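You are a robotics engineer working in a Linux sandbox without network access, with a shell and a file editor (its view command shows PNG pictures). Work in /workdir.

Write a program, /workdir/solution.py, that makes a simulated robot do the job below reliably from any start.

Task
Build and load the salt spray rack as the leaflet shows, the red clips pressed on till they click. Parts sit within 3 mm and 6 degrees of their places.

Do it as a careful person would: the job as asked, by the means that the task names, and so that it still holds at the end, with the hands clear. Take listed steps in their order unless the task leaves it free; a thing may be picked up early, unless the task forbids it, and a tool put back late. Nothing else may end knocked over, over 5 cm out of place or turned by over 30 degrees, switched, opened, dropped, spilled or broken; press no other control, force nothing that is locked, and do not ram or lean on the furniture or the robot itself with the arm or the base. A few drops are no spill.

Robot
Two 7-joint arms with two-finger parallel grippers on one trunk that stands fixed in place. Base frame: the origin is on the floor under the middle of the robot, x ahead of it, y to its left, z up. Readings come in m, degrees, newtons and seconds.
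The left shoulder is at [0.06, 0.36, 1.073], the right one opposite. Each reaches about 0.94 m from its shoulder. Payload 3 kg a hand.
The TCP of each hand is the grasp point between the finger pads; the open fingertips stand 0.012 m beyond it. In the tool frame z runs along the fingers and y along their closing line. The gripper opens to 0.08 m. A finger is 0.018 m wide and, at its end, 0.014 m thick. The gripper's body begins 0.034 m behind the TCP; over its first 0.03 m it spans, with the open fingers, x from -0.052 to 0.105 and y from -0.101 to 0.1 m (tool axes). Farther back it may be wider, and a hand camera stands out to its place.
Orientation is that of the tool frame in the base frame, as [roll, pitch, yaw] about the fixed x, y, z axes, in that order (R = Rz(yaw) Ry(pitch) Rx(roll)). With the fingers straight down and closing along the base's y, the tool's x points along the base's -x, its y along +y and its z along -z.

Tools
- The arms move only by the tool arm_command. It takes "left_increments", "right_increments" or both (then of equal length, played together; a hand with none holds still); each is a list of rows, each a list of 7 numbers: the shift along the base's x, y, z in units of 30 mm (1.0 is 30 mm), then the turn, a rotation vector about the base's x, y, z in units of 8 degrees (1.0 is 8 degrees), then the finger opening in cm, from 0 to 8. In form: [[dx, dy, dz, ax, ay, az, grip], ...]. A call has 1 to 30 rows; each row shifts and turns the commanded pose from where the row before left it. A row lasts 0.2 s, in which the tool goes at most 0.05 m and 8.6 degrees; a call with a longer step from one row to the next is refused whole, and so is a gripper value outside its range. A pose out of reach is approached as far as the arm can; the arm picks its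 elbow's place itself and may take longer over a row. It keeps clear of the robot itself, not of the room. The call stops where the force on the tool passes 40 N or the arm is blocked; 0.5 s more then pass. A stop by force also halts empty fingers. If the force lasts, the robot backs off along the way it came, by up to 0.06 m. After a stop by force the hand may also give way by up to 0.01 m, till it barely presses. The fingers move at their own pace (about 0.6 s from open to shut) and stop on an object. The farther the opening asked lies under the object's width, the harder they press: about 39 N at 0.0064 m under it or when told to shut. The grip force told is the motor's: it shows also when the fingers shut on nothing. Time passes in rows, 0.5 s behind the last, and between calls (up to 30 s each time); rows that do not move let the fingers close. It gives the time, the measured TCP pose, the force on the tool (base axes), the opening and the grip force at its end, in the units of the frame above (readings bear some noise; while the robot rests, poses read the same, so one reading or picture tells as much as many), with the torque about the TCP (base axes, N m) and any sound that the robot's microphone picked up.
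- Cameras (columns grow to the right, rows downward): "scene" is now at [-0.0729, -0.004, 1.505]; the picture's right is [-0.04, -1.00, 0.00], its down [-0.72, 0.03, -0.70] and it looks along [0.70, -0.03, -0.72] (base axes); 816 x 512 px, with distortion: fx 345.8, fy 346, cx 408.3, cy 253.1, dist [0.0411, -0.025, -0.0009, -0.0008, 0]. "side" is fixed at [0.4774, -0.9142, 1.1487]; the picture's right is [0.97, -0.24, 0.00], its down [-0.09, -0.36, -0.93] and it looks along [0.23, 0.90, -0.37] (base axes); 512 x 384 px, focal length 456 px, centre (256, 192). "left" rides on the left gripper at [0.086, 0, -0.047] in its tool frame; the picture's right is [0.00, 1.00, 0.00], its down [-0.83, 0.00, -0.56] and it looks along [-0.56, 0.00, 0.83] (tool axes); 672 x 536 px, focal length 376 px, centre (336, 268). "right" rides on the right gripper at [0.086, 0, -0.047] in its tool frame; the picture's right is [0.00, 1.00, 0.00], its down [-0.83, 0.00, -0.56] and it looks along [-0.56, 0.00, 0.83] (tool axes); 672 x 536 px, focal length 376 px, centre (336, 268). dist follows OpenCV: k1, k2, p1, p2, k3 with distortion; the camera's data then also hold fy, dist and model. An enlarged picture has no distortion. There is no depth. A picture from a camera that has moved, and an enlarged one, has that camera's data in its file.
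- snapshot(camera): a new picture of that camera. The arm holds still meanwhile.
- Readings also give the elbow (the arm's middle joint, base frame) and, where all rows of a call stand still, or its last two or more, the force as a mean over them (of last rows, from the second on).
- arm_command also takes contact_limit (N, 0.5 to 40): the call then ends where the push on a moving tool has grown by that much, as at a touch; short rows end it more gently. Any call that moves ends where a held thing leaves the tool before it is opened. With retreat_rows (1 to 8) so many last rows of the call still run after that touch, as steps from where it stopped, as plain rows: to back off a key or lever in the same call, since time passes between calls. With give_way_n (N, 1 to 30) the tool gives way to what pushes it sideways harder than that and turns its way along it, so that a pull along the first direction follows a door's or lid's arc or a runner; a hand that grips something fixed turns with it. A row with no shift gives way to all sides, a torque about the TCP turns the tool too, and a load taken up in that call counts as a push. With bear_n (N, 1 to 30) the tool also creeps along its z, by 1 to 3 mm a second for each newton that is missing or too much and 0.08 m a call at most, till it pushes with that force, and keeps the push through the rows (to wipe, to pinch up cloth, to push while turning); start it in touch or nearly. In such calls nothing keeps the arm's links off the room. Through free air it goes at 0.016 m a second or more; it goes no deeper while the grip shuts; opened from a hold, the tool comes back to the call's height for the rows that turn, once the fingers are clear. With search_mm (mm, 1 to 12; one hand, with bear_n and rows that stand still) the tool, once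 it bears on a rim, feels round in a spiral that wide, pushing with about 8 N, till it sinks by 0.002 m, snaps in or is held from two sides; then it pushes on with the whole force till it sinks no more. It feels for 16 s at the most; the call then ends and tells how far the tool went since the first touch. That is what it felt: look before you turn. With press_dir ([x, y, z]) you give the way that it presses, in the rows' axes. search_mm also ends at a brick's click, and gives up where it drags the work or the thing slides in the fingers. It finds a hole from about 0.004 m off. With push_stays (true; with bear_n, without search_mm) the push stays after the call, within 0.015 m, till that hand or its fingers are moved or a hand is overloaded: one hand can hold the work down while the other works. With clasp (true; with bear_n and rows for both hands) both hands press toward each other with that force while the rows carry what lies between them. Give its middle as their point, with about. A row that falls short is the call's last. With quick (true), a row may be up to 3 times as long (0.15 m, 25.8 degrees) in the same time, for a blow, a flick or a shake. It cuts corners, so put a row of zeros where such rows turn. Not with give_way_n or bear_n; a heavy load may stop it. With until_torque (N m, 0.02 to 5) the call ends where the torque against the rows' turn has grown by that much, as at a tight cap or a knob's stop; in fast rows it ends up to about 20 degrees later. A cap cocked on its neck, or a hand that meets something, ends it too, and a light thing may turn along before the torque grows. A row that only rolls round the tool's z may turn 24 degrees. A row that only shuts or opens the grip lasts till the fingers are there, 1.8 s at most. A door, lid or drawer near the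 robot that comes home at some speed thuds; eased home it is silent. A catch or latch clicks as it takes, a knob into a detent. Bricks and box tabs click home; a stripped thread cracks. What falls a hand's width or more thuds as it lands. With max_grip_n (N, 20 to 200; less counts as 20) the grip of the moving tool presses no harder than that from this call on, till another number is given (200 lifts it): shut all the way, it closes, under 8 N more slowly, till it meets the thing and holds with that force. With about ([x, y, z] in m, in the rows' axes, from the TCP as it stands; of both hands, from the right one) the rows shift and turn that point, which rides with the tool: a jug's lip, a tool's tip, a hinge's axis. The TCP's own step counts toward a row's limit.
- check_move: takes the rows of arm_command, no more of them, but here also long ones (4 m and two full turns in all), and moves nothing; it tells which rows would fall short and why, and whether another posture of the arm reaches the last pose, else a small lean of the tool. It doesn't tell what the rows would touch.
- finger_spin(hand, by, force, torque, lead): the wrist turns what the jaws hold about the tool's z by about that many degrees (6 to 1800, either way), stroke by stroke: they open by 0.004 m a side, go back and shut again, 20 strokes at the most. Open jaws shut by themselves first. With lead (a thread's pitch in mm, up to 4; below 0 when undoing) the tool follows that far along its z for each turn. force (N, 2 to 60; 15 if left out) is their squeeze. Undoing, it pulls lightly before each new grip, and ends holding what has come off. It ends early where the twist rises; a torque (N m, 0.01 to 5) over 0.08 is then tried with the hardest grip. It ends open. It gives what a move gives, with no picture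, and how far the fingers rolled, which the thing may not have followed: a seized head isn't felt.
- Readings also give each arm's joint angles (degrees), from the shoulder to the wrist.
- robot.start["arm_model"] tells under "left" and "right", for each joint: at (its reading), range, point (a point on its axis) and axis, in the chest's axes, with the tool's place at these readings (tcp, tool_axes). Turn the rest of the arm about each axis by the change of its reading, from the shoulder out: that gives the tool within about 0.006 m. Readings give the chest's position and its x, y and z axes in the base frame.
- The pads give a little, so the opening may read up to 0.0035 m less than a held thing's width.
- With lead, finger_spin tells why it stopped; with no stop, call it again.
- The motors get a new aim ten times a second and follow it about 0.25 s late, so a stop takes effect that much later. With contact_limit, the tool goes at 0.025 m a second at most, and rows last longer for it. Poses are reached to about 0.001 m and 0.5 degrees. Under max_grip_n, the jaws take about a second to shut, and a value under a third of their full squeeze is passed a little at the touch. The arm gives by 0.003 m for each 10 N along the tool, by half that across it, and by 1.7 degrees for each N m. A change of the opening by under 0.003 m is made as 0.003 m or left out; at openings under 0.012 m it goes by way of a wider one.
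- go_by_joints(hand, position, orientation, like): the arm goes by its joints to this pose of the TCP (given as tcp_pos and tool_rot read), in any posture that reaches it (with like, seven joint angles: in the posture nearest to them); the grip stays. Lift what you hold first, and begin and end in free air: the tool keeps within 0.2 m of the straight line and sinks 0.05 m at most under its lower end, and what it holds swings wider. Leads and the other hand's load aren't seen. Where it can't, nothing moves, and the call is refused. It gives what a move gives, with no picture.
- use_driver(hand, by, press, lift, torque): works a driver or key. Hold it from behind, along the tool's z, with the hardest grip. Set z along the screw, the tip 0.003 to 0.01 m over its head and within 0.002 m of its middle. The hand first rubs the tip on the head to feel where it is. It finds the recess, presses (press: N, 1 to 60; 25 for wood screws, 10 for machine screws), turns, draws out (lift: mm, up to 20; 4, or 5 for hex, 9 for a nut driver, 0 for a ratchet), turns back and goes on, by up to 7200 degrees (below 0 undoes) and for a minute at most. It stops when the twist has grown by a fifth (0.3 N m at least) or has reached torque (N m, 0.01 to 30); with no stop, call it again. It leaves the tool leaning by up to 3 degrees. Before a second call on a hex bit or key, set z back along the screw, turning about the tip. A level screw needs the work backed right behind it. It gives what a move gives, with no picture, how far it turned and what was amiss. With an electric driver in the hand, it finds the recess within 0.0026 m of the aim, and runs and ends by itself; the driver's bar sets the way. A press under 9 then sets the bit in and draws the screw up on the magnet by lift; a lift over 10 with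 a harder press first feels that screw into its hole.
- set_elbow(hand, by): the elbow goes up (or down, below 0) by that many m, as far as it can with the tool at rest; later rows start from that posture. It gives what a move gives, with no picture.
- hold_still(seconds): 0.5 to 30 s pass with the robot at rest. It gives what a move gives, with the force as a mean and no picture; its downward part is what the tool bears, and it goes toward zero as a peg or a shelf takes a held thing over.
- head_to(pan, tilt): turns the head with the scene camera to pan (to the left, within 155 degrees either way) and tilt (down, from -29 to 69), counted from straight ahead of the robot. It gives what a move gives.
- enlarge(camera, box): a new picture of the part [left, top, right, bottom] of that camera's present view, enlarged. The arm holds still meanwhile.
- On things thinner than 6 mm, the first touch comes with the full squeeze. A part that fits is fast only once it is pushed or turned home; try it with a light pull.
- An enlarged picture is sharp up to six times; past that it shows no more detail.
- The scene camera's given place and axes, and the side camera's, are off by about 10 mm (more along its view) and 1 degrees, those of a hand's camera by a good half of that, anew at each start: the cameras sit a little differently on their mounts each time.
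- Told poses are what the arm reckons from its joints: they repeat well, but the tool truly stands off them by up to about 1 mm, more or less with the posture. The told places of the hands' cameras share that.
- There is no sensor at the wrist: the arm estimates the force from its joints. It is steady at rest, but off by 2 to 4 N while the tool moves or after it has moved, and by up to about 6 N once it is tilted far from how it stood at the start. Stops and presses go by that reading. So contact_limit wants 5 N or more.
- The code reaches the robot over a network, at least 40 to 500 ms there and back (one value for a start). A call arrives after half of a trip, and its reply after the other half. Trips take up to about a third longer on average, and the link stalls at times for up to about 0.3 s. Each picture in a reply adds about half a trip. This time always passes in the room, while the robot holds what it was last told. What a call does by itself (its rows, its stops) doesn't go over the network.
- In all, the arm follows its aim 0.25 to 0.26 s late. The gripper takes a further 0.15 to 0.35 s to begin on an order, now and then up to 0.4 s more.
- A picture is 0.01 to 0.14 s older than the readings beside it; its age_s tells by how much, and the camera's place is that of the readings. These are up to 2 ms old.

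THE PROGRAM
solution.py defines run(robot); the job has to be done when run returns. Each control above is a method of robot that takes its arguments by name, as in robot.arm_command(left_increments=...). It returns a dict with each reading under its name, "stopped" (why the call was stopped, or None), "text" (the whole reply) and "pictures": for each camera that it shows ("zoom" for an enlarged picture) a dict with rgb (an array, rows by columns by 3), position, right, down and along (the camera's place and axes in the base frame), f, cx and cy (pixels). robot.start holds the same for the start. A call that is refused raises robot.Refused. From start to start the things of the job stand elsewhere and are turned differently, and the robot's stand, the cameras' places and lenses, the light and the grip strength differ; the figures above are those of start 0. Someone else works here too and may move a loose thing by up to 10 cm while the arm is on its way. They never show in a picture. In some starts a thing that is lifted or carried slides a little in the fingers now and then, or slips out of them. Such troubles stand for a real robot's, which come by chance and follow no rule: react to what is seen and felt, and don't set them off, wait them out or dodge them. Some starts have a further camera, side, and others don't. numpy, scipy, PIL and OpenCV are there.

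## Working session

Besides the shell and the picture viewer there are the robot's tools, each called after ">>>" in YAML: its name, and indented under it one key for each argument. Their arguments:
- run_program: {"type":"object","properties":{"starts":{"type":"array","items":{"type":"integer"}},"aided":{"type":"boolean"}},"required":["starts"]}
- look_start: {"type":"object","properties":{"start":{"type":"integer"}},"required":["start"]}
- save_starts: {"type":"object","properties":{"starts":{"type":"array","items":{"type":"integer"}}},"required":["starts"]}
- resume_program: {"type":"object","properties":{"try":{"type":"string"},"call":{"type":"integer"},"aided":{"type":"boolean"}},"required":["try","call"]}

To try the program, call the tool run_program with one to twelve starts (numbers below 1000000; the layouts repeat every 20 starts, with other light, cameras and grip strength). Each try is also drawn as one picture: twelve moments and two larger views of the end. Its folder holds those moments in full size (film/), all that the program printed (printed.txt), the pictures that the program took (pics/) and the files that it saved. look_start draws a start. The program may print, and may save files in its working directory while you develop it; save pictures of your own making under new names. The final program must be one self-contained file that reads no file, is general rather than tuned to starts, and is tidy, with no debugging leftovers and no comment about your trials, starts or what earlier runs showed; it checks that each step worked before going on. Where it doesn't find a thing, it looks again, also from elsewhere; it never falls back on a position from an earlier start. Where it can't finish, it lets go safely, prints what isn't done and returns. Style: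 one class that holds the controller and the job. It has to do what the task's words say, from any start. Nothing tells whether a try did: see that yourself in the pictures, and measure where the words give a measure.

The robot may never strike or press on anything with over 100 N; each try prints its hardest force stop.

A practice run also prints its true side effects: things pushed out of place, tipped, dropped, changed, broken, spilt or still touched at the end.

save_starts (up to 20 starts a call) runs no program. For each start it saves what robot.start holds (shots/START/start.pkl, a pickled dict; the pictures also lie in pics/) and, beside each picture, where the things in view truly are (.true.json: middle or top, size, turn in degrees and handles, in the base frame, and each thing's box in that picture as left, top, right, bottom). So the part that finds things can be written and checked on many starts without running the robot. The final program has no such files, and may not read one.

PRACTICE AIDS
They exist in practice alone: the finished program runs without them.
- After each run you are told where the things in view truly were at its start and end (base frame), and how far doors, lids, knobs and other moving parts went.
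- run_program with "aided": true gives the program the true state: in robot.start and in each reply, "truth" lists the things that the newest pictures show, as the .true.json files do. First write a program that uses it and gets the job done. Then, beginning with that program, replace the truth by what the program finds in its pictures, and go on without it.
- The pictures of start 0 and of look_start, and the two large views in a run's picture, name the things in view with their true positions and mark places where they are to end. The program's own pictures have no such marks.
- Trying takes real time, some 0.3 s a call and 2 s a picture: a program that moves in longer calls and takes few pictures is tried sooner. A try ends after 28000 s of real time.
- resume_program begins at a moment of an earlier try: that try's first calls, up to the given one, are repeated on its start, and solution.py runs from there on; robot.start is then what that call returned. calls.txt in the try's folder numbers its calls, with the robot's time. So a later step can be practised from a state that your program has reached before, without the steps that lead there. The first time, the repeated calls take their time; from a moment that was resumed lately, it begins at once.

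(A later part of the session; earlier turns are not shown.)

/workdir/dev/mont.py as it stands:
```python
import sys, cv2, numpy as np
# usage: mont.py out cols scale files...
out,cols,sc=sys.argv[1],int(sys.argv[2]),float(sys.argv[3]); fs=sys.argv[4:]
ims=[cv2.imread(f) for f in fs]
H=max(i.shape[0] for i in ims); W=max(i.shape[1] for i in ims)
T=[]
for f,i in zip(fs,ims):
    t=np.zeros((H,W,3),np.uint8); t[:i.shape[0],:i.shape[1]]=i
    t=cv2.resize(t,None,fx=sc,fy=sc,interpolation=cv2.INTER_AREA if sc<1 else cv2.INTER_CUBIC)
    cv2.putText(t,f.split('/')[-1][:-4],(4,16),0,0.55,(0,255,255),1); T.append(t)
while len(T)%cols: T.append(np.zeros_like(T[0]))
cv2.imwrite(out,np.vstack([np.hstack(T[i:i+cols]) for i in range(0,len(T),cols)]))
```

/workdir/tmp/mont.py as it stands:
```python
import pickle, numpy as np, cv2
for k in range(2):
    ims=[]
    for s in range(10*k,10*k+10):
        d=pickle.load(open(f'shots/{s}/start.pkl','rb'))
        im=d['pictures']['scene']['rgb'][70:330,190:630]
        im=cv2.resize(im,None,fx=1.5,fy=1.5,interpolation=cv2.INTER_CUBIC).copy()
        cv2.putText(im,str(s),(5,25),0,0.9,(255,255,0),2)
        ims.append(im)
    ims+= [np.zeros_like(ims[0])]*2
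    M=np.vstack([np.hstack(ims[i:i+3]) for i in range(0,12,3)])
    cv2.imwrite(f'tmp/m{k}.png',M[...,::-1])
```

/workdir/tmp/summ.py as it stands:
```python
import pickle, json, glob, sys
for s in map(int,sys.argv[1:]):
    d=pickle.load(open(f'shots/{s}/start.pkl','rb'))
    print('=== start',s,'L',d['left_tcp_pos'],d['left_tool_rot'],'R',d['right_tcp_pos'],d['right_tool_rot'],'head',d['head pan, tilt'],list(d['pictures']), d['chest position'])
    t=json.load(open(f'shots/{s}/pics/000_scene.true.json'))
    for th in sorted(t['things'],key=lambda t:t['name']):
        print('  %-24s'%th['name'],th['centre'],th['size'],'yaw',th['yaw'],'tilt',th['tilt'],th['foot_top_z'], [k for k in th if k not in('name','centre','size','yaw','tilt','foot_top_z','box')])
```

View /workdir/start0/pics/000_scene.png

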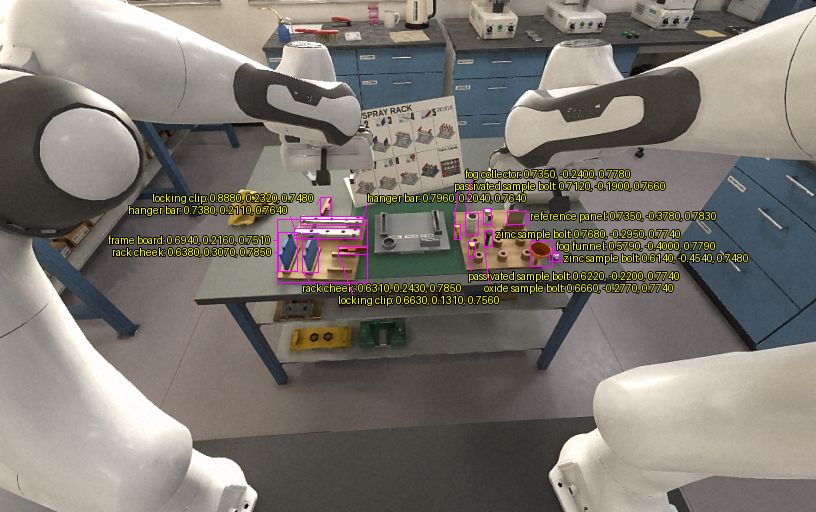

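```bash
cd /workdir && python tmp/summ.py 0 1 2 3 5 6 8 14 16 18; ls runs/003_start1 runs/004_start17 | tr '\n' ' '
```

```text
=== start 0 L [0.6372, 0.1393, 1.0257] [-179.8, 0.1, -179.9] R [0.4702, -0.2841, 1.0604] [180.0, 0.0, -180.0] head [-2.5, 45.8] ['scene', 'right', 'left', 'side'] [-0.0, 0.0001, 1.0731]
  fog collector            [0.735, -0.24, 0.778] [0.032, 0.032, 0.06] yaw -90.0 tilt 0 [0.748, 0.808] []
  fog funnel               [0.579, -0.4, 0.779] [0.056, 0.056, 0.063] yaw 87.0 tilt 0 [0.748, 0.811] []
  frame board              [0.694, 0.216, 0.751] [0.22, 0.26, 0.022] yaw -96.0 tilt 0 [0.74, 0.762] []
  hanger bar               [0.738, 0.211, 0.764] [0.2, 0.026, 0.012] yaw -96.0 tilt 0 [0.758, 0.77] []
  hanger bar               [0.796, 0.204, 0.764] [0.2, 0.026, 0.012] yaw -96.0 tilt 0 [0.758, 0.77] []
  locking clip             [0.888, 0.232, 0.748] [0.016, 0.086, 0.02] yaw 79.0 tilt 90 [0.74, 0.756] []
  locking clip             [0.663, 0.131, 0.756] [0.016, 0.086, 0.02] yaw -5.0 tilt 90 [0.748, 0.764] []
  oxide sample bolt        [0.666, -0.277, 0.774] [0.018, 0.021, 0.052] yaw -150.0 tilt 0 [0.748, 0.8] []
  oxide sample bolt        [0.863, -0.39, 0.766] [0.018, 0.021, 0.052] yaw 131.0 tilt 0 [0.74, 0.792] []
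  passivated sample bolt   [0.622, -0.22, 0.774] [0.018, 0.021, 0.052] yaw -70.0 tilt 0 [0.748, 0.8] []
  passivated sample bolt   [0.712, -0.19, 0.766] [0.018, 0.021, 0.052] yaw -168.0 tilt 0 [0.74, 0.792] []
  rack cheek               [0.638, 0.307, 0.785] [0.008, 0.09, 0.075] yaw -96.0 tilt 0 [0.748, 0.823] []
  rack cheek               [0.631, 0.243, 0.785] [0.008, 0.09, 0.075] yaw -96.0 tilt 0 [0.748, 0.823] []
  reference panel          [0.735, -0.378, 0.783] [0.05, 0.002, 0.07] yaw -90.0 tilt 0 [0.748, 0.818] []
  zinc sample bolt         [0.768, -0.295, 0.774] [0.018, 0.021, 0.052] yaw -30.0 tilt 0 [0.748, 0.8] []
  zinc sample bolt         [0.614, -0.454, 0.748] [0.018, 0.021, 0.052] yaw -28.0 tilt 86 [0.732, 0.763] []
=== start 1 L [0.6249, 0.2162, 1.0738] [180.0, -0.1, 179.9] R [0.5914, -0.3365, 1.0199] [-180.0, 0.0, -180.0] head [-1.7, 43.0] ['scene', 'right', 'left', 'side'] [0.0, -0.0001, 1.0731]
  fog collector            [0.785, -0.29, 0.778] [0.032, 0.032, 0.06] yaw -90.0 tilt 0 [0.748, 0.808] []
  fog funnel               [0.905, -0.347, 0.757] [0.056, 0.056, 0.063] yaw -20.0 tilt 67 [0.713, 0.8] []
  hanger bar               [0.797, 0.178, 0.764] [0.2, 0.026, 0.012] yaw -95.0 tilt 0 [0.758, 0.77] []
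  hanger bar               [0.927, 0.231, 0.746] [0.2, 0.026, 0.012] yaw 109.0 tilt 0 [0.74, 0.752] []
  locking clip             [0.659, 0.337, 0.748] [0.016, 0.086, 0.02] yaw -85.0 tilt 90 [0.74, 0.756] []
  locking clip             [0.629, 0.004, 0.748] [0.016, 0.086, 0.02] yaw 132.0 tilt 90 [0.74, 0.756] []
  oxide sample bolt        [0.696, -0.365, 0.774] [0.018, 0.021, 0.052] yaw 5.0 tilt 0 [0.748, 0.8] []
  oxide sample bolt        [0.827, -0.443, 0.774] [0.018, 0.021, 0.052] yaw 20.0 tilt 0 [0.748, 0.8] []
  passivated sample bolt   [0.693, -0.244, 0.766] [0.018, 0.021, 0.052] yaw 44.0 tilt 0 [0.74, 0.792] []
  passivated sample bolt   [0.715, -0.29, 0.774] [0.018, 0.021, 0.052] yaw -90.0 tilt 0 [0.748, 0.8] []
  rack cheek               [0.695, 0.272, 0.785] [0.008, 0.09, 0.075] yaw -95.0 tilt 0 [0.748, 0.823] []
  rack cheek               [0.689, 0.207, 0.785] [0.008, 0.09, 0.075] yaw -95.0 tilt 0 [0.748, 0.823] []
  reference panel          [0.785, -0.428, 0.783] [0.05, 0.002, 0.07] yaw -90.0 tilt 0 [0.748, 0.818] []
  specimen board           [0.75, -0.36, 0.756] [0.22, 0.26, 0.032] yaw -90.0 tilt 0 [0.74, 0.772] []
  zinc sample bolt         [0.919, -0.424, 0.766] [0.018, 0.021, 0.052] yaw 91.0 tilt 0 [0.74, 0.792] []
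  zinc sample bolt         [0.727, -0.469, 0.774] [0.018, 0.021, 0.052] yaw -15.0 tilt 0 [0.748, 0.801] []
=== start 2 L [0.5707, 0.1267, 1.0703] [180.0, 0.0, 180.0] R [0.4658, -0.255, 1.0201] [-180.0, 0.0, 180.0] head [-0.8, 43.5] ['scene', 'right', 'left', 'side'] [-0.0, 0.0001, 1.0729]
  fog collector            [0.785, -0.24, 0.778] [0.032, 0.032, 0.06] yaw -90.0 tilt 0 [0.748, 0.808] []
  fog funnel               [0.919, -0.331, 0.771] [0.056, 0.056, 0.063] yaw -154.0 tilt 0 [0.74, 0.803] []
  frame board              [0.765, 0.222, 0.751] [0.22, 0.26, 0.022] yaw -88.0 tilt 0 [0.74, 0.762] []
  hanger bar               [0.805, 0.254, 0.764] [0.2, 0.026, 0.012] yaw -97.0 tilt 0 [0.758, 0.77] []
  hanger bar               [0.868, 0.226, 0.764] [0.2, 0.026, 0.012] yaw -88.0 tilt 0 [0.758, 0.77] []
  locking clip             [0.606, 0.198, 0.748] [0.016, 0.086, 0.02] yaw -2.0 tilt 90 [0.74, 0.756] []
  locking clip             [0.62, 0.071, 0.748] [0.016, 0.086, 0.02] yaw -39.0 tilt 90 [0.74, 0.756] []
  oxide sample bolt        [0.74, -0.313, 0.774] [0.018, 0.021, 0.052] yaw -104.0 tilt 0 [0.748, 0.8] []
  oxide sample bolt        [0.629, -0.297, 0.774] [0.018, 0.021, 0.052] yaw 68.0 tilt 0 [0.748, 0.8] []
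  passivated sample bolt   [0.671, -0.172, 0.748] [0.018, 0.021, 0.052] yaw 64.0 tilt 86 [0.737, 0.758] []
  passivated sample bolt   [0.725, -0.208, 0.774] [0.018, 0.021, 0.052] yaw 89.0 tilt 0 [0.748, 0.8] []
  rack cheek               [0.697, 0.305, 0.785] [0.008, 0.09, 0.075] yaw -88.0 tilt 0 [0.748, 0.823] []
  rack cheek               [0.699, 0.24, 0.785] [0.008, 0.09, 0.075] yaw -88.0 tilt 0 [0.748, 0.823] []
  reference panel          [0.785, -0.378, 0.783] [0.05, 0.002, 0.07] yaw -90.0 tilt 0 [0.748, 0.818] []
  zinc sample bolt         [0.584, -0.323, 0.766] [0.018, 0.021, 0.052] yaw 166.0 tilt 0 [0.74, 0.792] []
  zinc sample bolt         [0.686, -0.45, 0.766] [0.018, 0.021, 0.052] yaw -126.0 tilt 0 [0.74, 0.792] []
=== start 3 L [0.5242, 0.2216, 1.0426] [-180.0, 0.0, -180.0] R [0.5316, -0.1858, 1.0646] [180.0, 0.0, 180.0] head [1.0, 44.1] ['scene', 'right', 'left', 'side'] [-0.0001, -0.0001, 1.0729]
  fog collector            [0.732, -0.178, 0.778] [0.032, 0.032, 0.06] yaw -88.0 tilt 0 [0.748, 0.808] []
  fog funnel               [0.824, -0.226, 0.779] [0.056, 0.056, 0.063] yaw 31.0 tilt 0 [0.748, 0.811] []
  hanger bar               [0.748, 0.299, 0.763] [0.2, 0.026, 0.012] yaw -103.0 tilt 21 [0.748, 0.779] []
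  hanger bar               [0.872, 0.346, 0.752] [0.2, 0.026, 0.012] yaw 72.0 tilt 10 [0.74, 0.764] []
  locking clip             [0.652, 0.264, 0.763] [0.016, 0.086, 0.02] yaw -95.0 tilt 0 [0.753, 0.773] []
  locking clip             [0.599, 0.18, 0.748] [0.016, 0.086, 0.02] yaw 81.0 tilt 90 [0.74, 0.756] []
  oxide sample bolt        [0.664, -0.251, 0.774] [0.018, 0.021, 0.052] yaw -88.0 tilt 0 [0.748, 0.8] []
  oxide sample bolt        [0.862, -0.279, 0.748] [0.018, 0.021, 0.052] yaw -58.0 tilt 86 [0.732, 0.763] []
  passivated sample bolt   [0.628, -0.212, 0.774] [0.018, 0.021, 0.052] yaw 20.0 tilt 0 [0.748, 0.8] []
  passivated sample bolt   [0.664, -0.153, 0.774] [0.018, 0.021, 0.052] yaw 4.0 tilt 0 [0.748, 0.8] []
  rack cheek               [0.669, 0.388, 0.785] [0.008, 0.09, 0.075] yaw -95.0 tilt 0 [0.748, 0.823] []
  rack cheek               [0.663, 0.323, 0.785] [0.008, 0.09, 0.075] yaw -95.0 tilt 0 [0.748, 0.823] []
  reference panel          [0.737, -0.316, 0.783] [0.05, 0.002, 0.07] yaw -88.0 tilt 0 [0.748, 0.818] []
  specimen board           [0.699, -0.249, 0.756] [0.22, 0.26, 0.032] yaw -88.0 tilt 0 [0.74, 0.772] []
  zinc sample bolt         [0.623, -0.307, 0.774] [0.018, 0.021, 0.052] yaw -55.0 tilt 0 [0.748, 0.8] []
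  zinc sample bolt         [0.645, -0.385, 0.766] [0.018, 0.021, 0.052] yaw -21.0 tilt 0 [0.74, 0.792] []
=== start 5 L [0.5781, 0.2396, 1.0294] [180.0, -0.1, -180.0] R [0.5496, -0.2908, 1.075] [180.0, 0.0, -180.0] head [-0.1, 43.8] ['scene', 'right', 'left', 'side'] [0.0002, 0.0001, 1.0729]
  fog collector            [0.729, -0.121, 0.77] [0.032, 0.032, 0.06] yaw 21.0 tilt 53 [0.734, 0.806] []
  fog funnel               [0.593, -0.414, 0.771] [0.056, 0.056, 0.063] yaw -54.0 tilt 0 [0.74, 0.803] []
  frame board              [0.691, 0.258, 0.751] [0.22, 0.26, 0.022] yaw -88.0 tilt 0 [0.74, 0.762] []
  hanger bar               [0.736, 0.259, 0.764] [0.2, 0.026, 0.012] yaw -88.0 tilt 0 [0.758, 0.77] []
  hanger bar               [0.825, 0.248, 0.759] [0.2, 0.026, 0.012] yaw 74.0 tilt 7 [0.74, 0.778] []
  locking clip             [0.689, 0.413, 0.748] [0.016, 0.086, 0.02] yaw 108.0 tilt 90 [0.74, 0.756] []
  locking clip             [0.55, 0.01, 0.748] [0.016, 0.086, 0.02] yaw -21.0 tilt 90 [0.74, 0.756] []
  oxide sample bolt        [0.709, -0.212, 0.774] [0.018, 0.021, 0.052] yaw -29.0 tilt 0 [0.748, 0.8] []
  oxide sample bolt        [0.894, -0.208, 0.766] [0.018, 0.021, 0.052] yaw -98.0 tilt 0 [0.74, 0.792] []
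  passivated sample bolt   [0.586, -0.124, 0.766] [0.018, 0.021, 0.052] yaw -176.0 tilt 0 [0.74, 0.792] []
  passivated sample bolt   [0.665, -0.19, 0.774] [0.018, 0.021, 0.052] yaw -90.0 tilt 0 [0.748, 0.8] []
  rack cheek               [0.623, 0.34, 0.785] [0.008, 0.09, 0.075] yaw -88.0 tilt 0 [0.748, 0.823] []
  rack cheek               [0.625, 0.275, 0.785] [0.008, 0.09, 0.075] yaw -88.0 tilt 0 [0.748, 0.823] []
  reference panel          [0.735, -0.328, 0.783] [0.05, 0.002, 0.07] yaw -90.0 tilt 0 [0.748, 0.818] []
  zinc sample bolt         [0.859, -0.341, 0.766] [0.018, 0.021, 0.052] yaw -55.0 tilt 0 [0.74, 0.792] []
  zinc sample bolt         [0.69, -0.344, 0.774] [0.018, 0.021, 0.052] yaw -173.0 tilt 0 [0.748, 0.8] []
=== start 6 L [0.5528, 0.2193, 0.9905] [180.0, 0.0, -180.0] R [0.5031, -0.2249, 1.0563] [-180.0, 0.0, -180.0] head [1.5, 42.6] ['scene', 'right', 'left', 'side'] [0.0, 0.0, 1.073]
  fog collector            [0.757, -0.159, 0.778] [0.032, 0.032, 0.06] yaw 100.0 tilt 0 [0.748, 0.808] []
  fog funnel               [0.845, -0.322, 0.779] [0.056, 0.056, 0.063] yaw -177.0 tilt 0 [0.748, 0.811] []
  frame board              [0.76, 0.265, 0.751] [0.22, 0.26, 0.022] yaw -90.0 tilt 0 [0.74, 0.762] []
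  hanger bar               [0.805, 0.265, 0.764] [0.2, 0.026, 0.012] yaw -90.0 tilt 0 [0.758, 0.77] []
  hanger bar               [0.905, 0.219, 0.753] [0.2, 0.026, 0.012] yaw -53.0 tilt 5 [0.74, 0.765] []
  locking clip             [0.741, 0.423, 0.748] [0.016, 0.086, 0.02] yaw 68.0 tilt 90 [0.74, 0.756] []
  locking clip             [0.692, 0.132, 0.75] [0.016, 0.086, 0.02] yaw -91.0 tilt 180 [0.74, 0.76] []
  oxide sample bolt        [0.707, -0.229, 0.774] [0.018, 0.021, 0.052] yaw 41.0 tilt 0 [0.748, 0.8] []
  oxide sample bolt        [0.628, -0.402, 0.766] [0.018, 0.021, 0.052] yaw 164.0 tilt 0 [0.74, 0.792] []
  passivated sample bolt   [0.64, -0.161, 0.774] [0.018, 0.021, 0.052] yaw -132.0 tilt 0 [0.748, 0.8] []
  passivated sample bolt   [0.788, -0.203, 0.774] [0.018, 0.021, 0.052] yaw 10.0 tilt 0 [0.748, 0.8] []
  rack cheek               [0.695, 0.35, 0.785] [0.008, 0.09, 0.075] yaw -90.0 tilt 0 [0.748, 0.823] []
  rack cheek               [0.695, 0.285, 0.785] [0.008, 0.09, 0.075] yaw -90.0 tilt 0 [0.748, 0.823] []
  reference panel          [0.785, -0.328, 0.783] [0.05, 0.002, 0.07] yaw -90.0 tilt 0 [0.748, 0.818] []
  zinc sample bolt         [0.679, -0.382, 0.766] [0.018, 0.021, 0.052] yaw -117.0 tilt 0 [0.74, 0.792] []
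  zinc sample bolt         [0.69, -0.313, 0.774] [0.018, 0.021, 0.052] yaw -29.0 tilt 0 [0.748, 0.8] []
=== start 8 L [0.5875, 0.2268, 1.0856] [-180.0, 0.0, -180.0] R [0.4882, -0.2644, 1.0266] [180.0, 0.1, -179.9] head [-2.8, 45.2] ['scene', 'right', 'left', 'side'] [0.0001, -0.0, 1.0729]
  fog collector            [0.738, -0.152, 0.778] [0.032, 0.032, 0.06] yaw 124.0 tilt 0 [0.748, 0.808] []
  fog funnel               [0.786, -0.23, 0.779] [0.056, 0.056, 0.063] yaw 9.0 tilt 0 [0.748, 0.811] []
  hanger bar               [0.729, 0.326, 0.764] [0.2, 0.026, 0.012] yaw -86.0 tilt 0 [0.758, 0.77] []
  hanger bar               [0.879, 0.223, 0.746] [0.2, 0.026, 0.012] yaw 91.0 tilt 0 [0.74, 0.752] []
  locking clip             [0.529, 0.249, 0.75] [0.016, 0.086, 0.02] yaw -160.0 tilt 180 [0.74, 0.76] []
  locking clip             [0.574, -0.007, 0.748] [0.016, 0.086, 0.02] yaw -84.0 tilt 90 [0.74, 0.756] []
  oxide sample bolt        [0.681, -0.239, 0.774] [0.018, 0.021, 0.052] yaw 5.0 tilt 0 [0.748, 0.8] []
  oxide sample bolt        [0.79, -0.335, 0.774] [0.018, 0.021, 0.052] yaw -116.0 tilt 0 [0.748, 0.8] []
  passivated sample bolt   [0.55, -0.181, 0.766] [0.018, 0.021, 0.052] yaw 3.0 tilt 0 [0.74, 0.792] []
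  passivated sample bolt   [0.656, -0.142, 0.753] [0.018, 0.021, 0.052] yaw 173.0 tilt 96 [0.737, 0.769] []
  rack cheek               [0.608, 0.349, 0.785] [0.008, 0.09, 0.075] yaw -83.0 tilt 0 [0.748, 0.823] []
  rack cheek               [0.617, 0.285, 0.785] [0.008, 0.09, 0.075] yaw -83.0 tilt 0 [0.748, 0.823] []
  reference panel          [0.735, -0.328, 0.783] [0.05, 0.002, 0.07] yaw -90.0 tilt 0 [0.748, 0.818] []
  specimen board           [0.7, -0.26, 0.756] [0.22, 0.26, 0.032] yaw -90.0 tilt 0 [0.74, 0.772] []
  zinc sample bolt         [0.551, -0.315, 0.766] [0.018, 0.021, 0.052] yaw 163.0 tilt 0 [0.74, 0.792] []
  zinc sample bolt         [0.636, -0.343, 0.774] [0.018, 0.021, 0.052] yaw -53.0 tilt 0 [0.748, 0.8] []
=== start 14 L [0.5255, 0.3314, 1.0106] [180.0, 0.1, -179.9] R [0.646, -0.2334, 1.0408] [179.9, 0.1, 179.9] head [6.4, 42.1] ['scene', 'right', 'left', 'side'] [-0.0, 0.0001, 1.073]
  fog collector            [0.761, -0.114, 0.778] [0.032, 0.032, 0.06] yaw 2.0 tilt 0 [0.748, 0.808] []
  fog funnel               [0.893, -0.252, 0.757] [0.056, 0.056, 0.063] yaw 176.0 tilt 67 [0.71, 0.804] []
  hanger bar               [0.794, 0.351, 0.764] [0.2, 0.026, 0.012] yaw -85.0 tilt 0 [0.758, 0.77] []
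  hanger bar               [0.935, 0.327, 0.746] [0.2, 0.026, 0.012] yaw 75.0 tilt 0 [0.74, 0.752] []
  locking clip             [0.608, 0.275, 0.752] [0.016, 0.086, 0.02] yaw -175.0 tilt 78 [0.738, 0.766] []
  locking clip             [0.635, 0.177, 0.748] [0.016, 0.086, 0.02] yaw 91.0 tilt 90 [0.74, 0.756] []
  oxide sample bolt        [0.732, -0.244, 0.774] [0.018, 0.021, 0.052] yaw 93.0 tilt 0 [0.748, 0.8] []
  oxide sample bolt        [0.593, -0.081, 0.766] [0.018, 0.021, 0.052] yaw -93.0 tilt 0 [0.74, 0.792] []
  passivated sample bolt   [0.672, -0.149, 0.774] [0.018, 0.021, 0.052] yaw -8.0 tilt 0 [0.748, 0.8] []
  passivated sample bolt   [0.715, -0.14, 0.774] [0.018, 0.021, 0.052] yaw -90.0 tilt 0 [0.748, 0.8] []
  rack cheek               [0.677, 0.426, 0.785] [0.008, 0.09, 0.075] yaw -85.0 tilt 0 [0.748, 0.823] []
  rack cheek               [0.683, 0.362, 0.785] [0.008, 0.09, 0.075] yaw -85.0 tilt 0 [0.748, 0.823] []
  reference panel          [0.785, -0.278, 0.783] [0.05, 0.002, 0.07] yaw -90.0 tilt 0 [0.748, 0.818] []
  specimen board           [0.75, -0.21, 0.756] [0.22, 0.26, 0.032] yaw -90.0 tilt 0 [0.74, 0.772] []
  zinc sample bolt         [0.815, -0.273, 0.774] [0.018, 0.021, 0.052] yaw 66.0 tilt 0 [0.748, 0.8] []
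  zinc sample bolt         [0.685, -0.311, 0.774] [0.018, 0.021, 0.052] yaw -16.0 tilt 0 [0.748, 0.8] []
=== start 16 L [0.6428, 0.1194, 1.0608] [180.0, 0.0, 180.0] R [0.329, -0.6823, 0.9814] [-180.0, 0.0, 180.0] head [-5.6, 43.4] ['scene', 'right', 'left', 'side'] [-0.0, -0.0001, 1.0731]
  fog collector            [0.752, -0.174, 0.767] [0.032, 0.032, 0.06] yaw -163.0 tilt 64 [0.737, 0.797] []
  fog funnel               [0.896, -0.299, 0.771] [0.056, 0.056, 0.063] yaw 50.0 tilt 0 [0.74, 0.803] []
  frame board              [0.763, 0.256, 0.751] [0.22, 0.26, 0.022] yaw -82.0 tilt 0 [0.74, 0.762] []
  hanger bar               [0.807, 0.262, 0.764] [0.2, 0.026, 0.012] yaw -82.0 tilt 0 [0.758, 0.77] []
  hanger bar               [0.904, 0.25, 0.751] [0.2, 0.026, 0.012] yaw -82.0 tilt 23 [0.74, 0.761] []
  locking clip             [0.612, 0.253, 0.748] [0.016, 0.086, 0.02] yaw 1.0 tilt 90 [0.74, 0.756] []
  locking clip             [0.636, -0.142, 0.748] [0.016, 0.086, 0.02] yaw -12.0 tilt 90 [0.74, 0.756] []
  oxide sample bolt        [0.797, -0.307, 0.774] [0.018, 0.021, 0.052] yaw -101.0 tilt 0 [0.748, 0.8] []
  oxide sample bolt        [0.677, -0.472, 0.766] [0.018, 0.021, 0.052] yaw 180.0 tilt 0 [0.74, 0.792] []
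  passivated sample bolt   [0.655, -0.24, 0.774] [0.018, 0.021, 0.052] yaw -90.0 tilt 0 [0.748, 0.8] []
  passivated sample bolt   [0.715, -0.24, 0.774] [0.018, 0.021, 0.052] yaw -90.0 tilt 0 [0.748, 0.8] []
  rack cheek               [0.687, 0.332, 0.785] [0.008, 0.09, 0.075] yaw -82.0 tilt 0 [0.748, 0.823] []
  rack cheek               [0.696, 0.267, 0.785] [0.008, 0.09, 0.075] yaw -82.0 tilt 0 [0.748, 0.823] []
  reference panel          [0.785, -0.378, 0.783] [0.05, 0.002, 0.07] yaw -90.0 tilt 0 [0.748, 0.818] []
  zinc sample bolt         [0.619, -0.47, 0.766] [0.018, 0.021, 0.052] yaw -172.0 tilt 0 [0.74, 0.792] []
  zinc sample bolt         [0.751, -0.448, 0.766] [0.018, 0.021, 0.052] yaw -45.0 tilt 0 [0.74, 0.792] []
=== start 18 L [0.5958, 0.175, 1.0782] [-180.0, 0.0, 179.9] R [0.5748, -0.3219, 1.0239] [-180.0, 0.0, -180.0] head [-2.8, 42.3] ['scene', 'right', 'left', 'side'] [0.0002, -0.0, 1.0731]
  fog collector            [0.785, -0.29, 0.778] [0.032, 0.032, 0.06] yaw -90.0 tilt 0 [0.748, 0.808] []
  fog funnel               [0.937, -0.308, 0.771] [0.056, 0.056, 0.063] yaw 27.0 tilt 0 [0.74, 0.803] []
  hanger bar               [0.787, 0.147, 0.764] [0.2, 0.026, 0.012] yaw 101.0 tilt 0 [0.758, 0.77] []
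  hanger bar               [0.898, 0.139, 0.751] [0.2, 0.026, 0.012] yaw 90.0 tilt 26 [0.74, 0.762] []
  locking clip             [0.789, 0.315, 0.748] [0.016, 0.086, 0.02] yaw -127.0 tilt 90 [0.74, 0.756] []
  locking clip             [0.621, 0.065, 0.754] [0.016, 0.086, 0.02] yaw 180.0 tilt 104 [0.74, 0.768] []
  oxide sample bolt        [0.725, -0.322, 0.774] [0.018, 0.021, 0.052] yaw -29.0 tilt 0 [0.748, 0.8] []
  oxide sample bolt        [0.851, -0.418, 0.774] [0.018, 0.021, 0.052] yaw 46.0 tilt 0 [0.748, 0.8] []
  passivated sample bolt   [0.631, -0.268, 0.774] [0.018, 0.021, 0.052] yaw 37.0 tilt 0 [0.748, 0.8] []
  passivated sample bolt   [0.767, -0.232, 0.759] [0.018, 0.021, 0.052] yaw -180.0 tilt 78 [0.74, 0.777] []
  rack cheek               [0.695, 0.25, 0.785] [0.008, 0.09, 0.075] yaw -90.0 tilt 0 [0.748, 0.823] []
  rack cheek               [0.695, 0.185, 0.785] [0.008, 0.09, 0.075] yaw -90.0 tilt 0 [0.748, 0.823] []
  reference panel          [0.785, -0.428, 0.783] [0.05, 0.002, 0.07] yaw -90.0 tilt 0 [0.748, 0.818] []
  specimen board           [0.75, -0.36, 0.756] [0.22, 0.26, 0.032] yaw -90.0 tilt 0 [0.74, 0.772] []
  zinc sample bolt         [0.852, -0.505, 0.766] [0.018, 0.021, 0.052] yaw -22.0 tilt 0 [0.74, 0.792] []
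  zinc sample bolt         [0.688, -0.491, 0.766] [0.018, 0.021, 0.052] yaw -2.0 tilt 0 [0.74, 0.792] []
runs/003_start1: bar_a.json bar_a.png bar_top.json bar_top.png base_a.json base_a.png base_b.json base_b.png base_c.json base_c.png base_top.json base_top.png base_topz.json base_topz.png bolt_a.json bolt_a.png calls.txt cheek_a.json cheek_a.png cheek_b.json cheek_b.png cheek_top.json cheek_top.png clip2_a.json clip2_a.png clip2_b.json clip2_b.png clip2_top.json clip2_top.png clip_a.json clip_a.png clip_top.json clip_top.png coll_a.json coll_a.png film film.png funnel_a.json funnel_a.png leafA.json leafA.png leafz00.json leafz00.png leafz01.json leafz01.png leafz10.json leafz10.png leafz11.json leafz11.png leafz20.json leafz20.png leafz21.json leafz21.png panel_a.json panel_a.png pics printed.txt solution.py spec_a.json spec_a.png spec_top.json spec_top.png  runs/004_start17: b0.json b0.png b1.json b1.png b2.json b2.png b3.json b3.png b4.json b4.png b5.json b5.png b6.json b6.png b7.json b7.png bar0.json bar0.png bolt0.json bolt0.png bolt1.json bolt1.png calls.txt ch0.json ch0.png ch1.json ch1.png cl0.json cl0.png cl1.json cl1.png fb0.json fb0.png fb1.json fb1.png fb2.json fb2.png film film.png fing0.json fing0.png fing2.5.json fing2.5.png fing5.json fing5.png fing8.json fing8.png fun0.json fun0.png fun1.json fun1.png hand0.json hand0.png hand1.json hand1.png hand2.json hand2.png hand3.json hand3.png pics printed.txt sb0.json sb0.png sb1.json sb1.png sb2.json sb2.png slot0.json slot0.png slot1.json slot1.png solution.py 
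```

```bash
cd /workdir && python dev/mont.py tmp/a.png 3 0.8 runs/004_start17/{b0,b3,fb0,fb1,sb0,sb2}.png && python dev/mont.py tmp/b.png 3 0.8 runs/003_start1/{clip_a,clip2_a,funnel_a,coll_a,bolt_a,panel_a}.png
```

```text
(no output)
```

View /workdir/tmp/a.png

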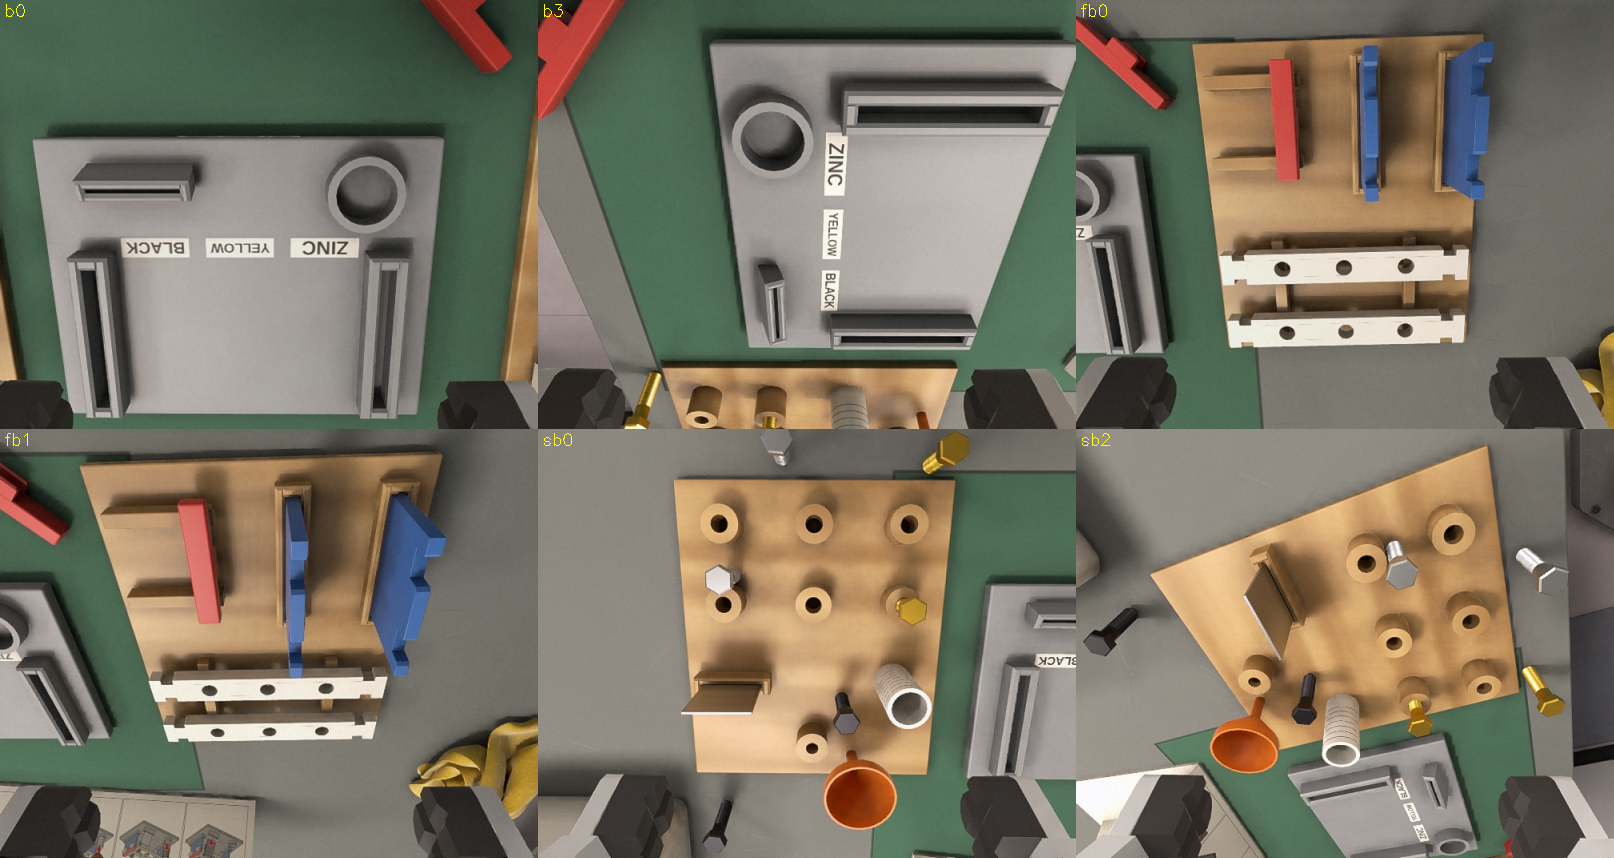

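View /workdir/tmp/b.png

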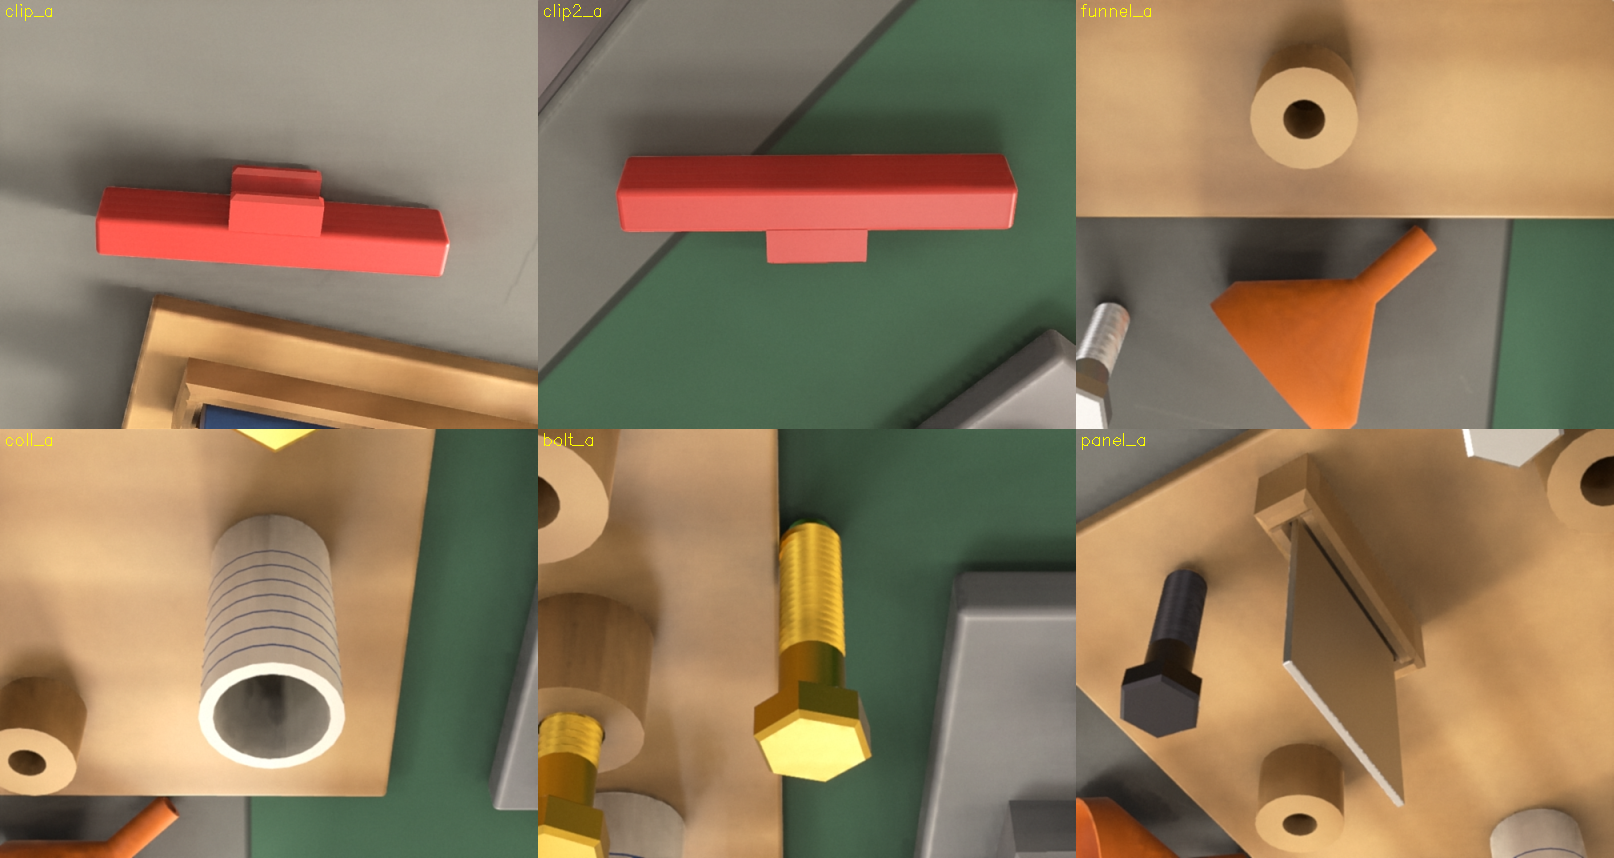

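```bash
cd /workdir && python dev/mont.py tmp/a.png 3 0.85 runs/003_start1/{leafz00,leafz10,leafz20,leafz01,leafz11,leafz21}.png; cat runs/005_start17/printed.txt | head -60; cat solution.py | head -60
```

```text
[0.7004, 0.1006, 0.9211] [-179.9, -10.1, -179.8]
[0, 0, 0, 0, 0, 0, 8] 1 {} -> [ 0.  -1.4 -1.4] [ 0.1   0.   -0.02] [2.2, -0.4, 0.8] 0.08 5.2 None
[0, 0, 0, 0, 0, 0, 8] 1 {} -> [0.1 0.  0.1] [-0.1  -0.    0.02] [2.2, -0.4, 0.8] 0.08 6.3 None
[0.3, 0, 0, 0, 0, 0, 8] 1 {} -> [-0.1  0.   0. ] [ 0.1   0.   -0.02] [2.2, -0.5, 0.7] 0.08 7.5 None
[0.3, 0, 0, 0, 0, 0, 8] 1 {} -> [0. 0. 0.] [0. 0. 0.] [2.2, -0.5, 0.8] 0.08 8.7 None
[-0.3, 0, 0, 0, 0, 0, 8] 1 {} -> [0. 0. 0.] [0. 0. 0.] [2.2, -0.5, 0.8] 0.08 10.0 None
[0, 0.5, 0, 0, 0, 0, 8] 1 {} -> [-0.1  1.2  0. ] [-0.1  -0.    0.02] [2.5, -0.5, 0.7] 0.08 11.1 None
[0, -0.5, 0, 0, 0, 0, 8] 1 {} -> [ 0.2 -1.1 -0.1] [ 0.1   0.   -0.02] [2.3, -0.3, 0.8] 0.08 12.3 None
[1, 0, 0, 0, 0, 0, 8] 1 {} -> [1.  0.3 0.1] [0. 0. 0.] [2.1, -0.1, 1.0] 0.08 13.6 None
[-1, 0, 0, 0, 0, 0, 8] 1 {} -> [-0.9 -0.2  0.1] [-0.1  -0.    0.02] [2.1, -0.2, 0.8] 0.08 14.8 None
[0, 1, 0, 0, 0, 0, 8] 1 {} -> [-0.3  1.2 -0.2] [0. 0. 0.] [2.1, -0.2, 0.7] 0.08 15.9 None
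[0, -1, 0, 0, 0, 0, 8] 1 {} -> [ 0.  -1.1  0.2] [ 0.1   0.   -0.02] [2.2, 0.0, 0.7] 0.08 17.1 None
[0, 3, 0, 0, 0, 0, 8] 1 {} -> [0.4 3.5 0.3] [-0.1  -0.    0.02] [2.1, -0.4, 1.1] 0.08 18.2 None
[0, -3, 0, 0, 0, 0, 8] 1 {} -> [-0.4 -3.7 -0.1] [ 0.1   0.   -0.02] [2.2, 0.3, 0.8] 0.08 19.4 None
[0, 0, 0, 0, 0, 0.5, 8] 1 {} -> [0.1 0.1 0.1] [0. 0. 0.] [2.3, 0.2, 0.8] 0.08 20.5 None
[0, 0, 0, 0, 0, -0.5, 8] 1 {} -> [0. 0. 0.] [0. 0. 0.] [2.3, 0.1, 0.7] 0.08 21.6 None
[0, 0, 0, 0.5, 0, 0, 8] 1 {} -> [-0.1 -0.1  0.1] [0.49 0.1  0.01] [2.5, 0.2, 1.0] 0.08 22.8 None
[0, 0, 0, 0, 0.5, 0, 8] 1 {} -> [ 0.1  0.  -0.2] [0. 0. 0.] [2.4, 0.2, 1.0] 0.08 24.0 None
[0, 0, -20, 0, 0, 0, 8] 1 {} -> [ -0.2   0.8 -19. ] [-0.   0.1 -0. ] [2.8, 0.2, 0.7] 0.08 25.2 None
[0, 0, 20, 0, 0, 0, 8] 1 {} -> [ 0.2 -0.3 18.4] [-0.   0.1  0. ] [3.1, -1.3, -0.3] 0.08 26.4 None
[0, 0, 0, 0, 0, 0, 8] 1 {} -> [-0.3 -0.1  0.6] [0. 0. 0.] [3.0, -1.2, 0.2] 0.08 27.6 None
[0, 0, -5, 0, 0, 0, 8] 4 {'contact_limit': 6} -> [  0.2  -0.1 -19.6] [-0.   0.1 -0. ] [2.1, -0.7, 0.0] 0.08 29.4 None
[0, 0, 5, 0, 0, 0, 8] 4 {} -> [-0.1  0.1 20.1] [ 0.  -0.1  0. ] [2.0, -1.1, -1.1] 0.08 31.1 None
[0, 0, -2, 0, 0, 0, 8] 10 {'contact_limit': 6} -> [ -0.2  -0.1 -20.4] [-0.   0.1 -0. ] [2.0, -0.4, 0.2] 0.08 34.0 None
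[0, 0, 20, 0, 0, 0, 8] 1 {} -> [ 0.1  0.3 19.3] [0. 0. 0.] [1.7, 0.9, -1.2] 0.08 35.2 None
[0, 0, 0, 0, 0, 0, 3] 1 {} -> [ 0.  -0.1  0.5] [ 0.  -0.1  0. ] [1.9, 0.6, -0.8] 0.03 37.2 None
[0, 0, 0, 0, 0, 0, 0] 1 {} -> [0. 0. 0.] [0. 0. 0.] [1.9, 0.6, -0.7] 0.0 38.7 None
time: 38.7
left_tcp_pos: [0.7001, 0.0998, 0.92]
left_tool_rot: [179.5, -10.4, -179.7]
left_wrist_force: [1.9, 0.6, -0.7]
left_mean force: [1.91, 0.63, -0.72]
left_torque: [-0.04, 0.34, -0.01]
left_opening: 0.0
left_grasp_force: 24.7
left_joint angles: [17.1, 40.3, 5.6, 80.2, -0.3, 69.6, 22.1]
left_elbow: [0.313, 0.274, 1.2612]
right_tcp_pos: [0.6469, -0.2214, 1.0621]
right_tool_rot: [179.9, -0.1, -180.0]
right_wrist_force: [0.6, -1.3, -2.4]
right_mean force: [0.67, -1.35, -2.48]
right_torque: [0.06, 0.05, -0.03]
right_opening: 0.08
right_grasp_force: 0.0
right_joint angles: [8.7, 10.0, 4.8, 107.1, -0.8, 63.1, 13.8]
right_elbow: [0.193, -0.333, 1.37]
left joints allow a turn about the tool's z of: [250.0, -110.0]
chest position: [-0.0, 0.0001, 1.073]
chest axes: [[1.0, 0.0, 0.0], [0.0, 1.0, 0.0], [0.0, 0.0, 1.0]]
head pan, tilt: [10.6, 45.5]
[0, 0, 0, 0, 0, 0, 1.3] 1 {} -> [0. 0. 0.] [0. 0. 0.] [1.9, 0.7, -0.7] 0.013 40.3 None
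[0, 0, 0, 0, 0, 0, 1.0] 1 {} -> [0. 0. 0.] [0. 0. 0.] [1.9, 0.7, -0.6] 0.01 41.9 None
[0, 0, 0, 0, 0, 0, 8] 1 {} -> [0. 0. 0.] [0. 0. 0.] [1.9, 0.7, -0.7] 0.08 43.7 None
28.58096981048584
[0, 0, 672, 536] (536, 672, 3) 376.1 336.0 268.0 1.00 times; it has an f, cx and cy of its own 0.75840163230896
[100, 100, 300, 500] (536, 672, 3) 503.9 450.2 225.1 1.34 times; it has an f, cx and cy of its own 0.836467981338501
[300, 300, 340, 340] (536, 672, 3) 5039.2 550.4 -428.8 13.40 times; it has an f, cx and cy of its own 0.7527925968170166
[-20, 300, 200, 600] refused -20 is not a number from 0 to 672
[100.5, 100.5, 300.2, 200.7] (536, 672, 3) 1265.5 792.5 663.1 3.36 times; it has an f, cx and cy of its own 1.0351030826568604
time: 51.3
import numpy as np, cv2, pickle, json
from scipy.spatial.transform import Rotation as Rot
def rpy(r): return Rot.from_euler('xyz', r, degrees=True).as_matrix()
def down(yaw=0, pitch=0):
    """tool down, camera on robot side for yaw 0; pitch>0 swings the fingers towards the camera side"""
    return Rot.from_euler('z',yaw,degrees=True).as_matrix() @ Rot.from_euler('y',pitch,degrees=True).as_matrix() @ np.diag([-1.,1,-1])
class R:
    def __init__(s, robot):
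        s.r=robot; s.last=robot.start; s.grip={h:robot.start[h+'_opening']*100 for h in('left','right')}
        s.n=0
    def pose(s,h): return np.array(s.last[h+'_tcp_pos']), rpy(s.last[h+'_tool_rot'])
    def move(s,h,p,Rm=None,grip=None,step=0.04,**kw):
        p0,R0=s.pose(h)
        if Rm is None: Rm=R0
        if grip is not None: s.grip[h]=min(8,grip)
        d=np.array(p)-p0; rv=Rot.from_matrix(Rm@R0.T).as_rotvec(degrees=True)
        n=int(max(1,np.ceil(np.linalg.norm(d)/step),np.ceil(np.linalg.norm(rv)/8)))
        rows=[list(d/n/0.03)+list(rv/n/8)+[min(8,s.grip[h])]]*n
        for i in range(0,n,30):
            s.last=s.r.arm_command(**{h+'_increments':rows[i:i+30]},**kw)
            if s.last['stopped']: print('STOP',s.last['stopped']); break
        return s.last
    def save(s,name,r,k):
        p=r['pictures'][k]
        cv2.imwrite(name+'.png',p['rgb'][...,::-1])
        json.dump({**{a:(b.tolist() if hasattr(b,'tolist') else b) for a,b in p.items() if a!='rgb'},'truth':r.get('truth'),'read':{a:b for a,b in r.items() if 'tcp' in a or 'rot' in a or 'open' in a}},open(name+'.json','w'))
    def snap(s,h,name):
        r=s.r.snapshot(camera=h); s.save(name,r,h); return r['pictures'][h]
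    def zoom(s,h,box,name):
        r=s.r.enlarge(camera=h,box=[int(b) for b in box]); s.save(name,r,'zoom'); return r['pictures']['zoom']
    def campose(s,target,dist,yaw,pitch):
        Rm=down(yaw,pitch); along=Rm@np.array([-0.562,0,0.827])
        c=np.array(target)-dist*along
        return c-Rm@np.array([0.086,0,-0.047]),Rm
    def look(s,h,target,dist,yaw,pitch,name,z=None):
        p,Rm=s.campose(target,dist,yaw,pitch); s.move(h,p,Rm)
        print(name,np.round(p,3),s.last[h+'_tcp_pos'],s.last[h+'_tool_rot'],s.last[h+'_joint angles'])
        if z: return s.zoom(h,[336-336/z,268-268/z,336+336/z,268+268/z],name)
        return s.snap(h,name)
import time
def run(robot):
    s=R(robot); h='left'
    t0=time.time()
    s.move(h,[0.7,0.1,0.92],down(0,10))
    def cmd(row,n=1,**kw):
        p0,R0=s.pose(h)
        r=s.last=robot.arm_command(left_increments=[[row[0]/30,row[1]/30,row[2]/30,row[3]/8,row[4]/8,row[5]/8,row[6]]]*n,**kw)
        p1,R1=s.pose(h)
        print(row,n,kw,'->',np.round((p1-p0)*1000,1),np.round(Rot.from_matrix(R1@R0.T).as_rotvec(degrees=True),2),r['left_wrist_force'],r['left_opening'],r['time'],r['stopped'])
    print(s.last['left_tcp_pos'],s.last['left_tool_rot'])
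    for row in ([0,0,0,0,0,0,8],[0,0,0,0,0,0,8],[.3,0,0,0,0,0,8],[.3,0,0,0,0,0,8],[-.3,0,0,0,0,0,8],[0,.5,0,0,0,0,8],[0,-.5,0,0,0,0,8],[1,0,0,0,0,0,8],[-1,0,0,0,0,0,8],[0,1,0,0,0,0,8],[0,-1,0,0,0,0,8],[0,3,0,0,0,0,8],[0,-3,0,0,0,0,8],[0,0,0,0,0,.5,8],[0,0,0,0,0,-.5,8],[0,0,0,.5,0,0,8],[0,0,0,0,.5,0,8],[0,0,-20,0,0,0,8],[0,0,20,0,0,0,8],[0,0,0,0,0,0,8]): cmd(row)
    cmd([0,0,-5,0,0,0,8],4,contact_limit=6)
    cmd([0,0,5,0,0,0,8],4)
    cmd([0,0,-2,0,0,0,8],10,contact_limit=6)
    cmd([0,0,20,0,0,0,8],1)
    cmd([0,0,0,0,0,0,3],1)
    cmd([0,0,0,0,0,0,0],1)
    print(s.last['text'])
    cmd([0,0,0,0,0,0,1.3],1)
    cmd([0,0,0,0,0,0,1.0],1)
```

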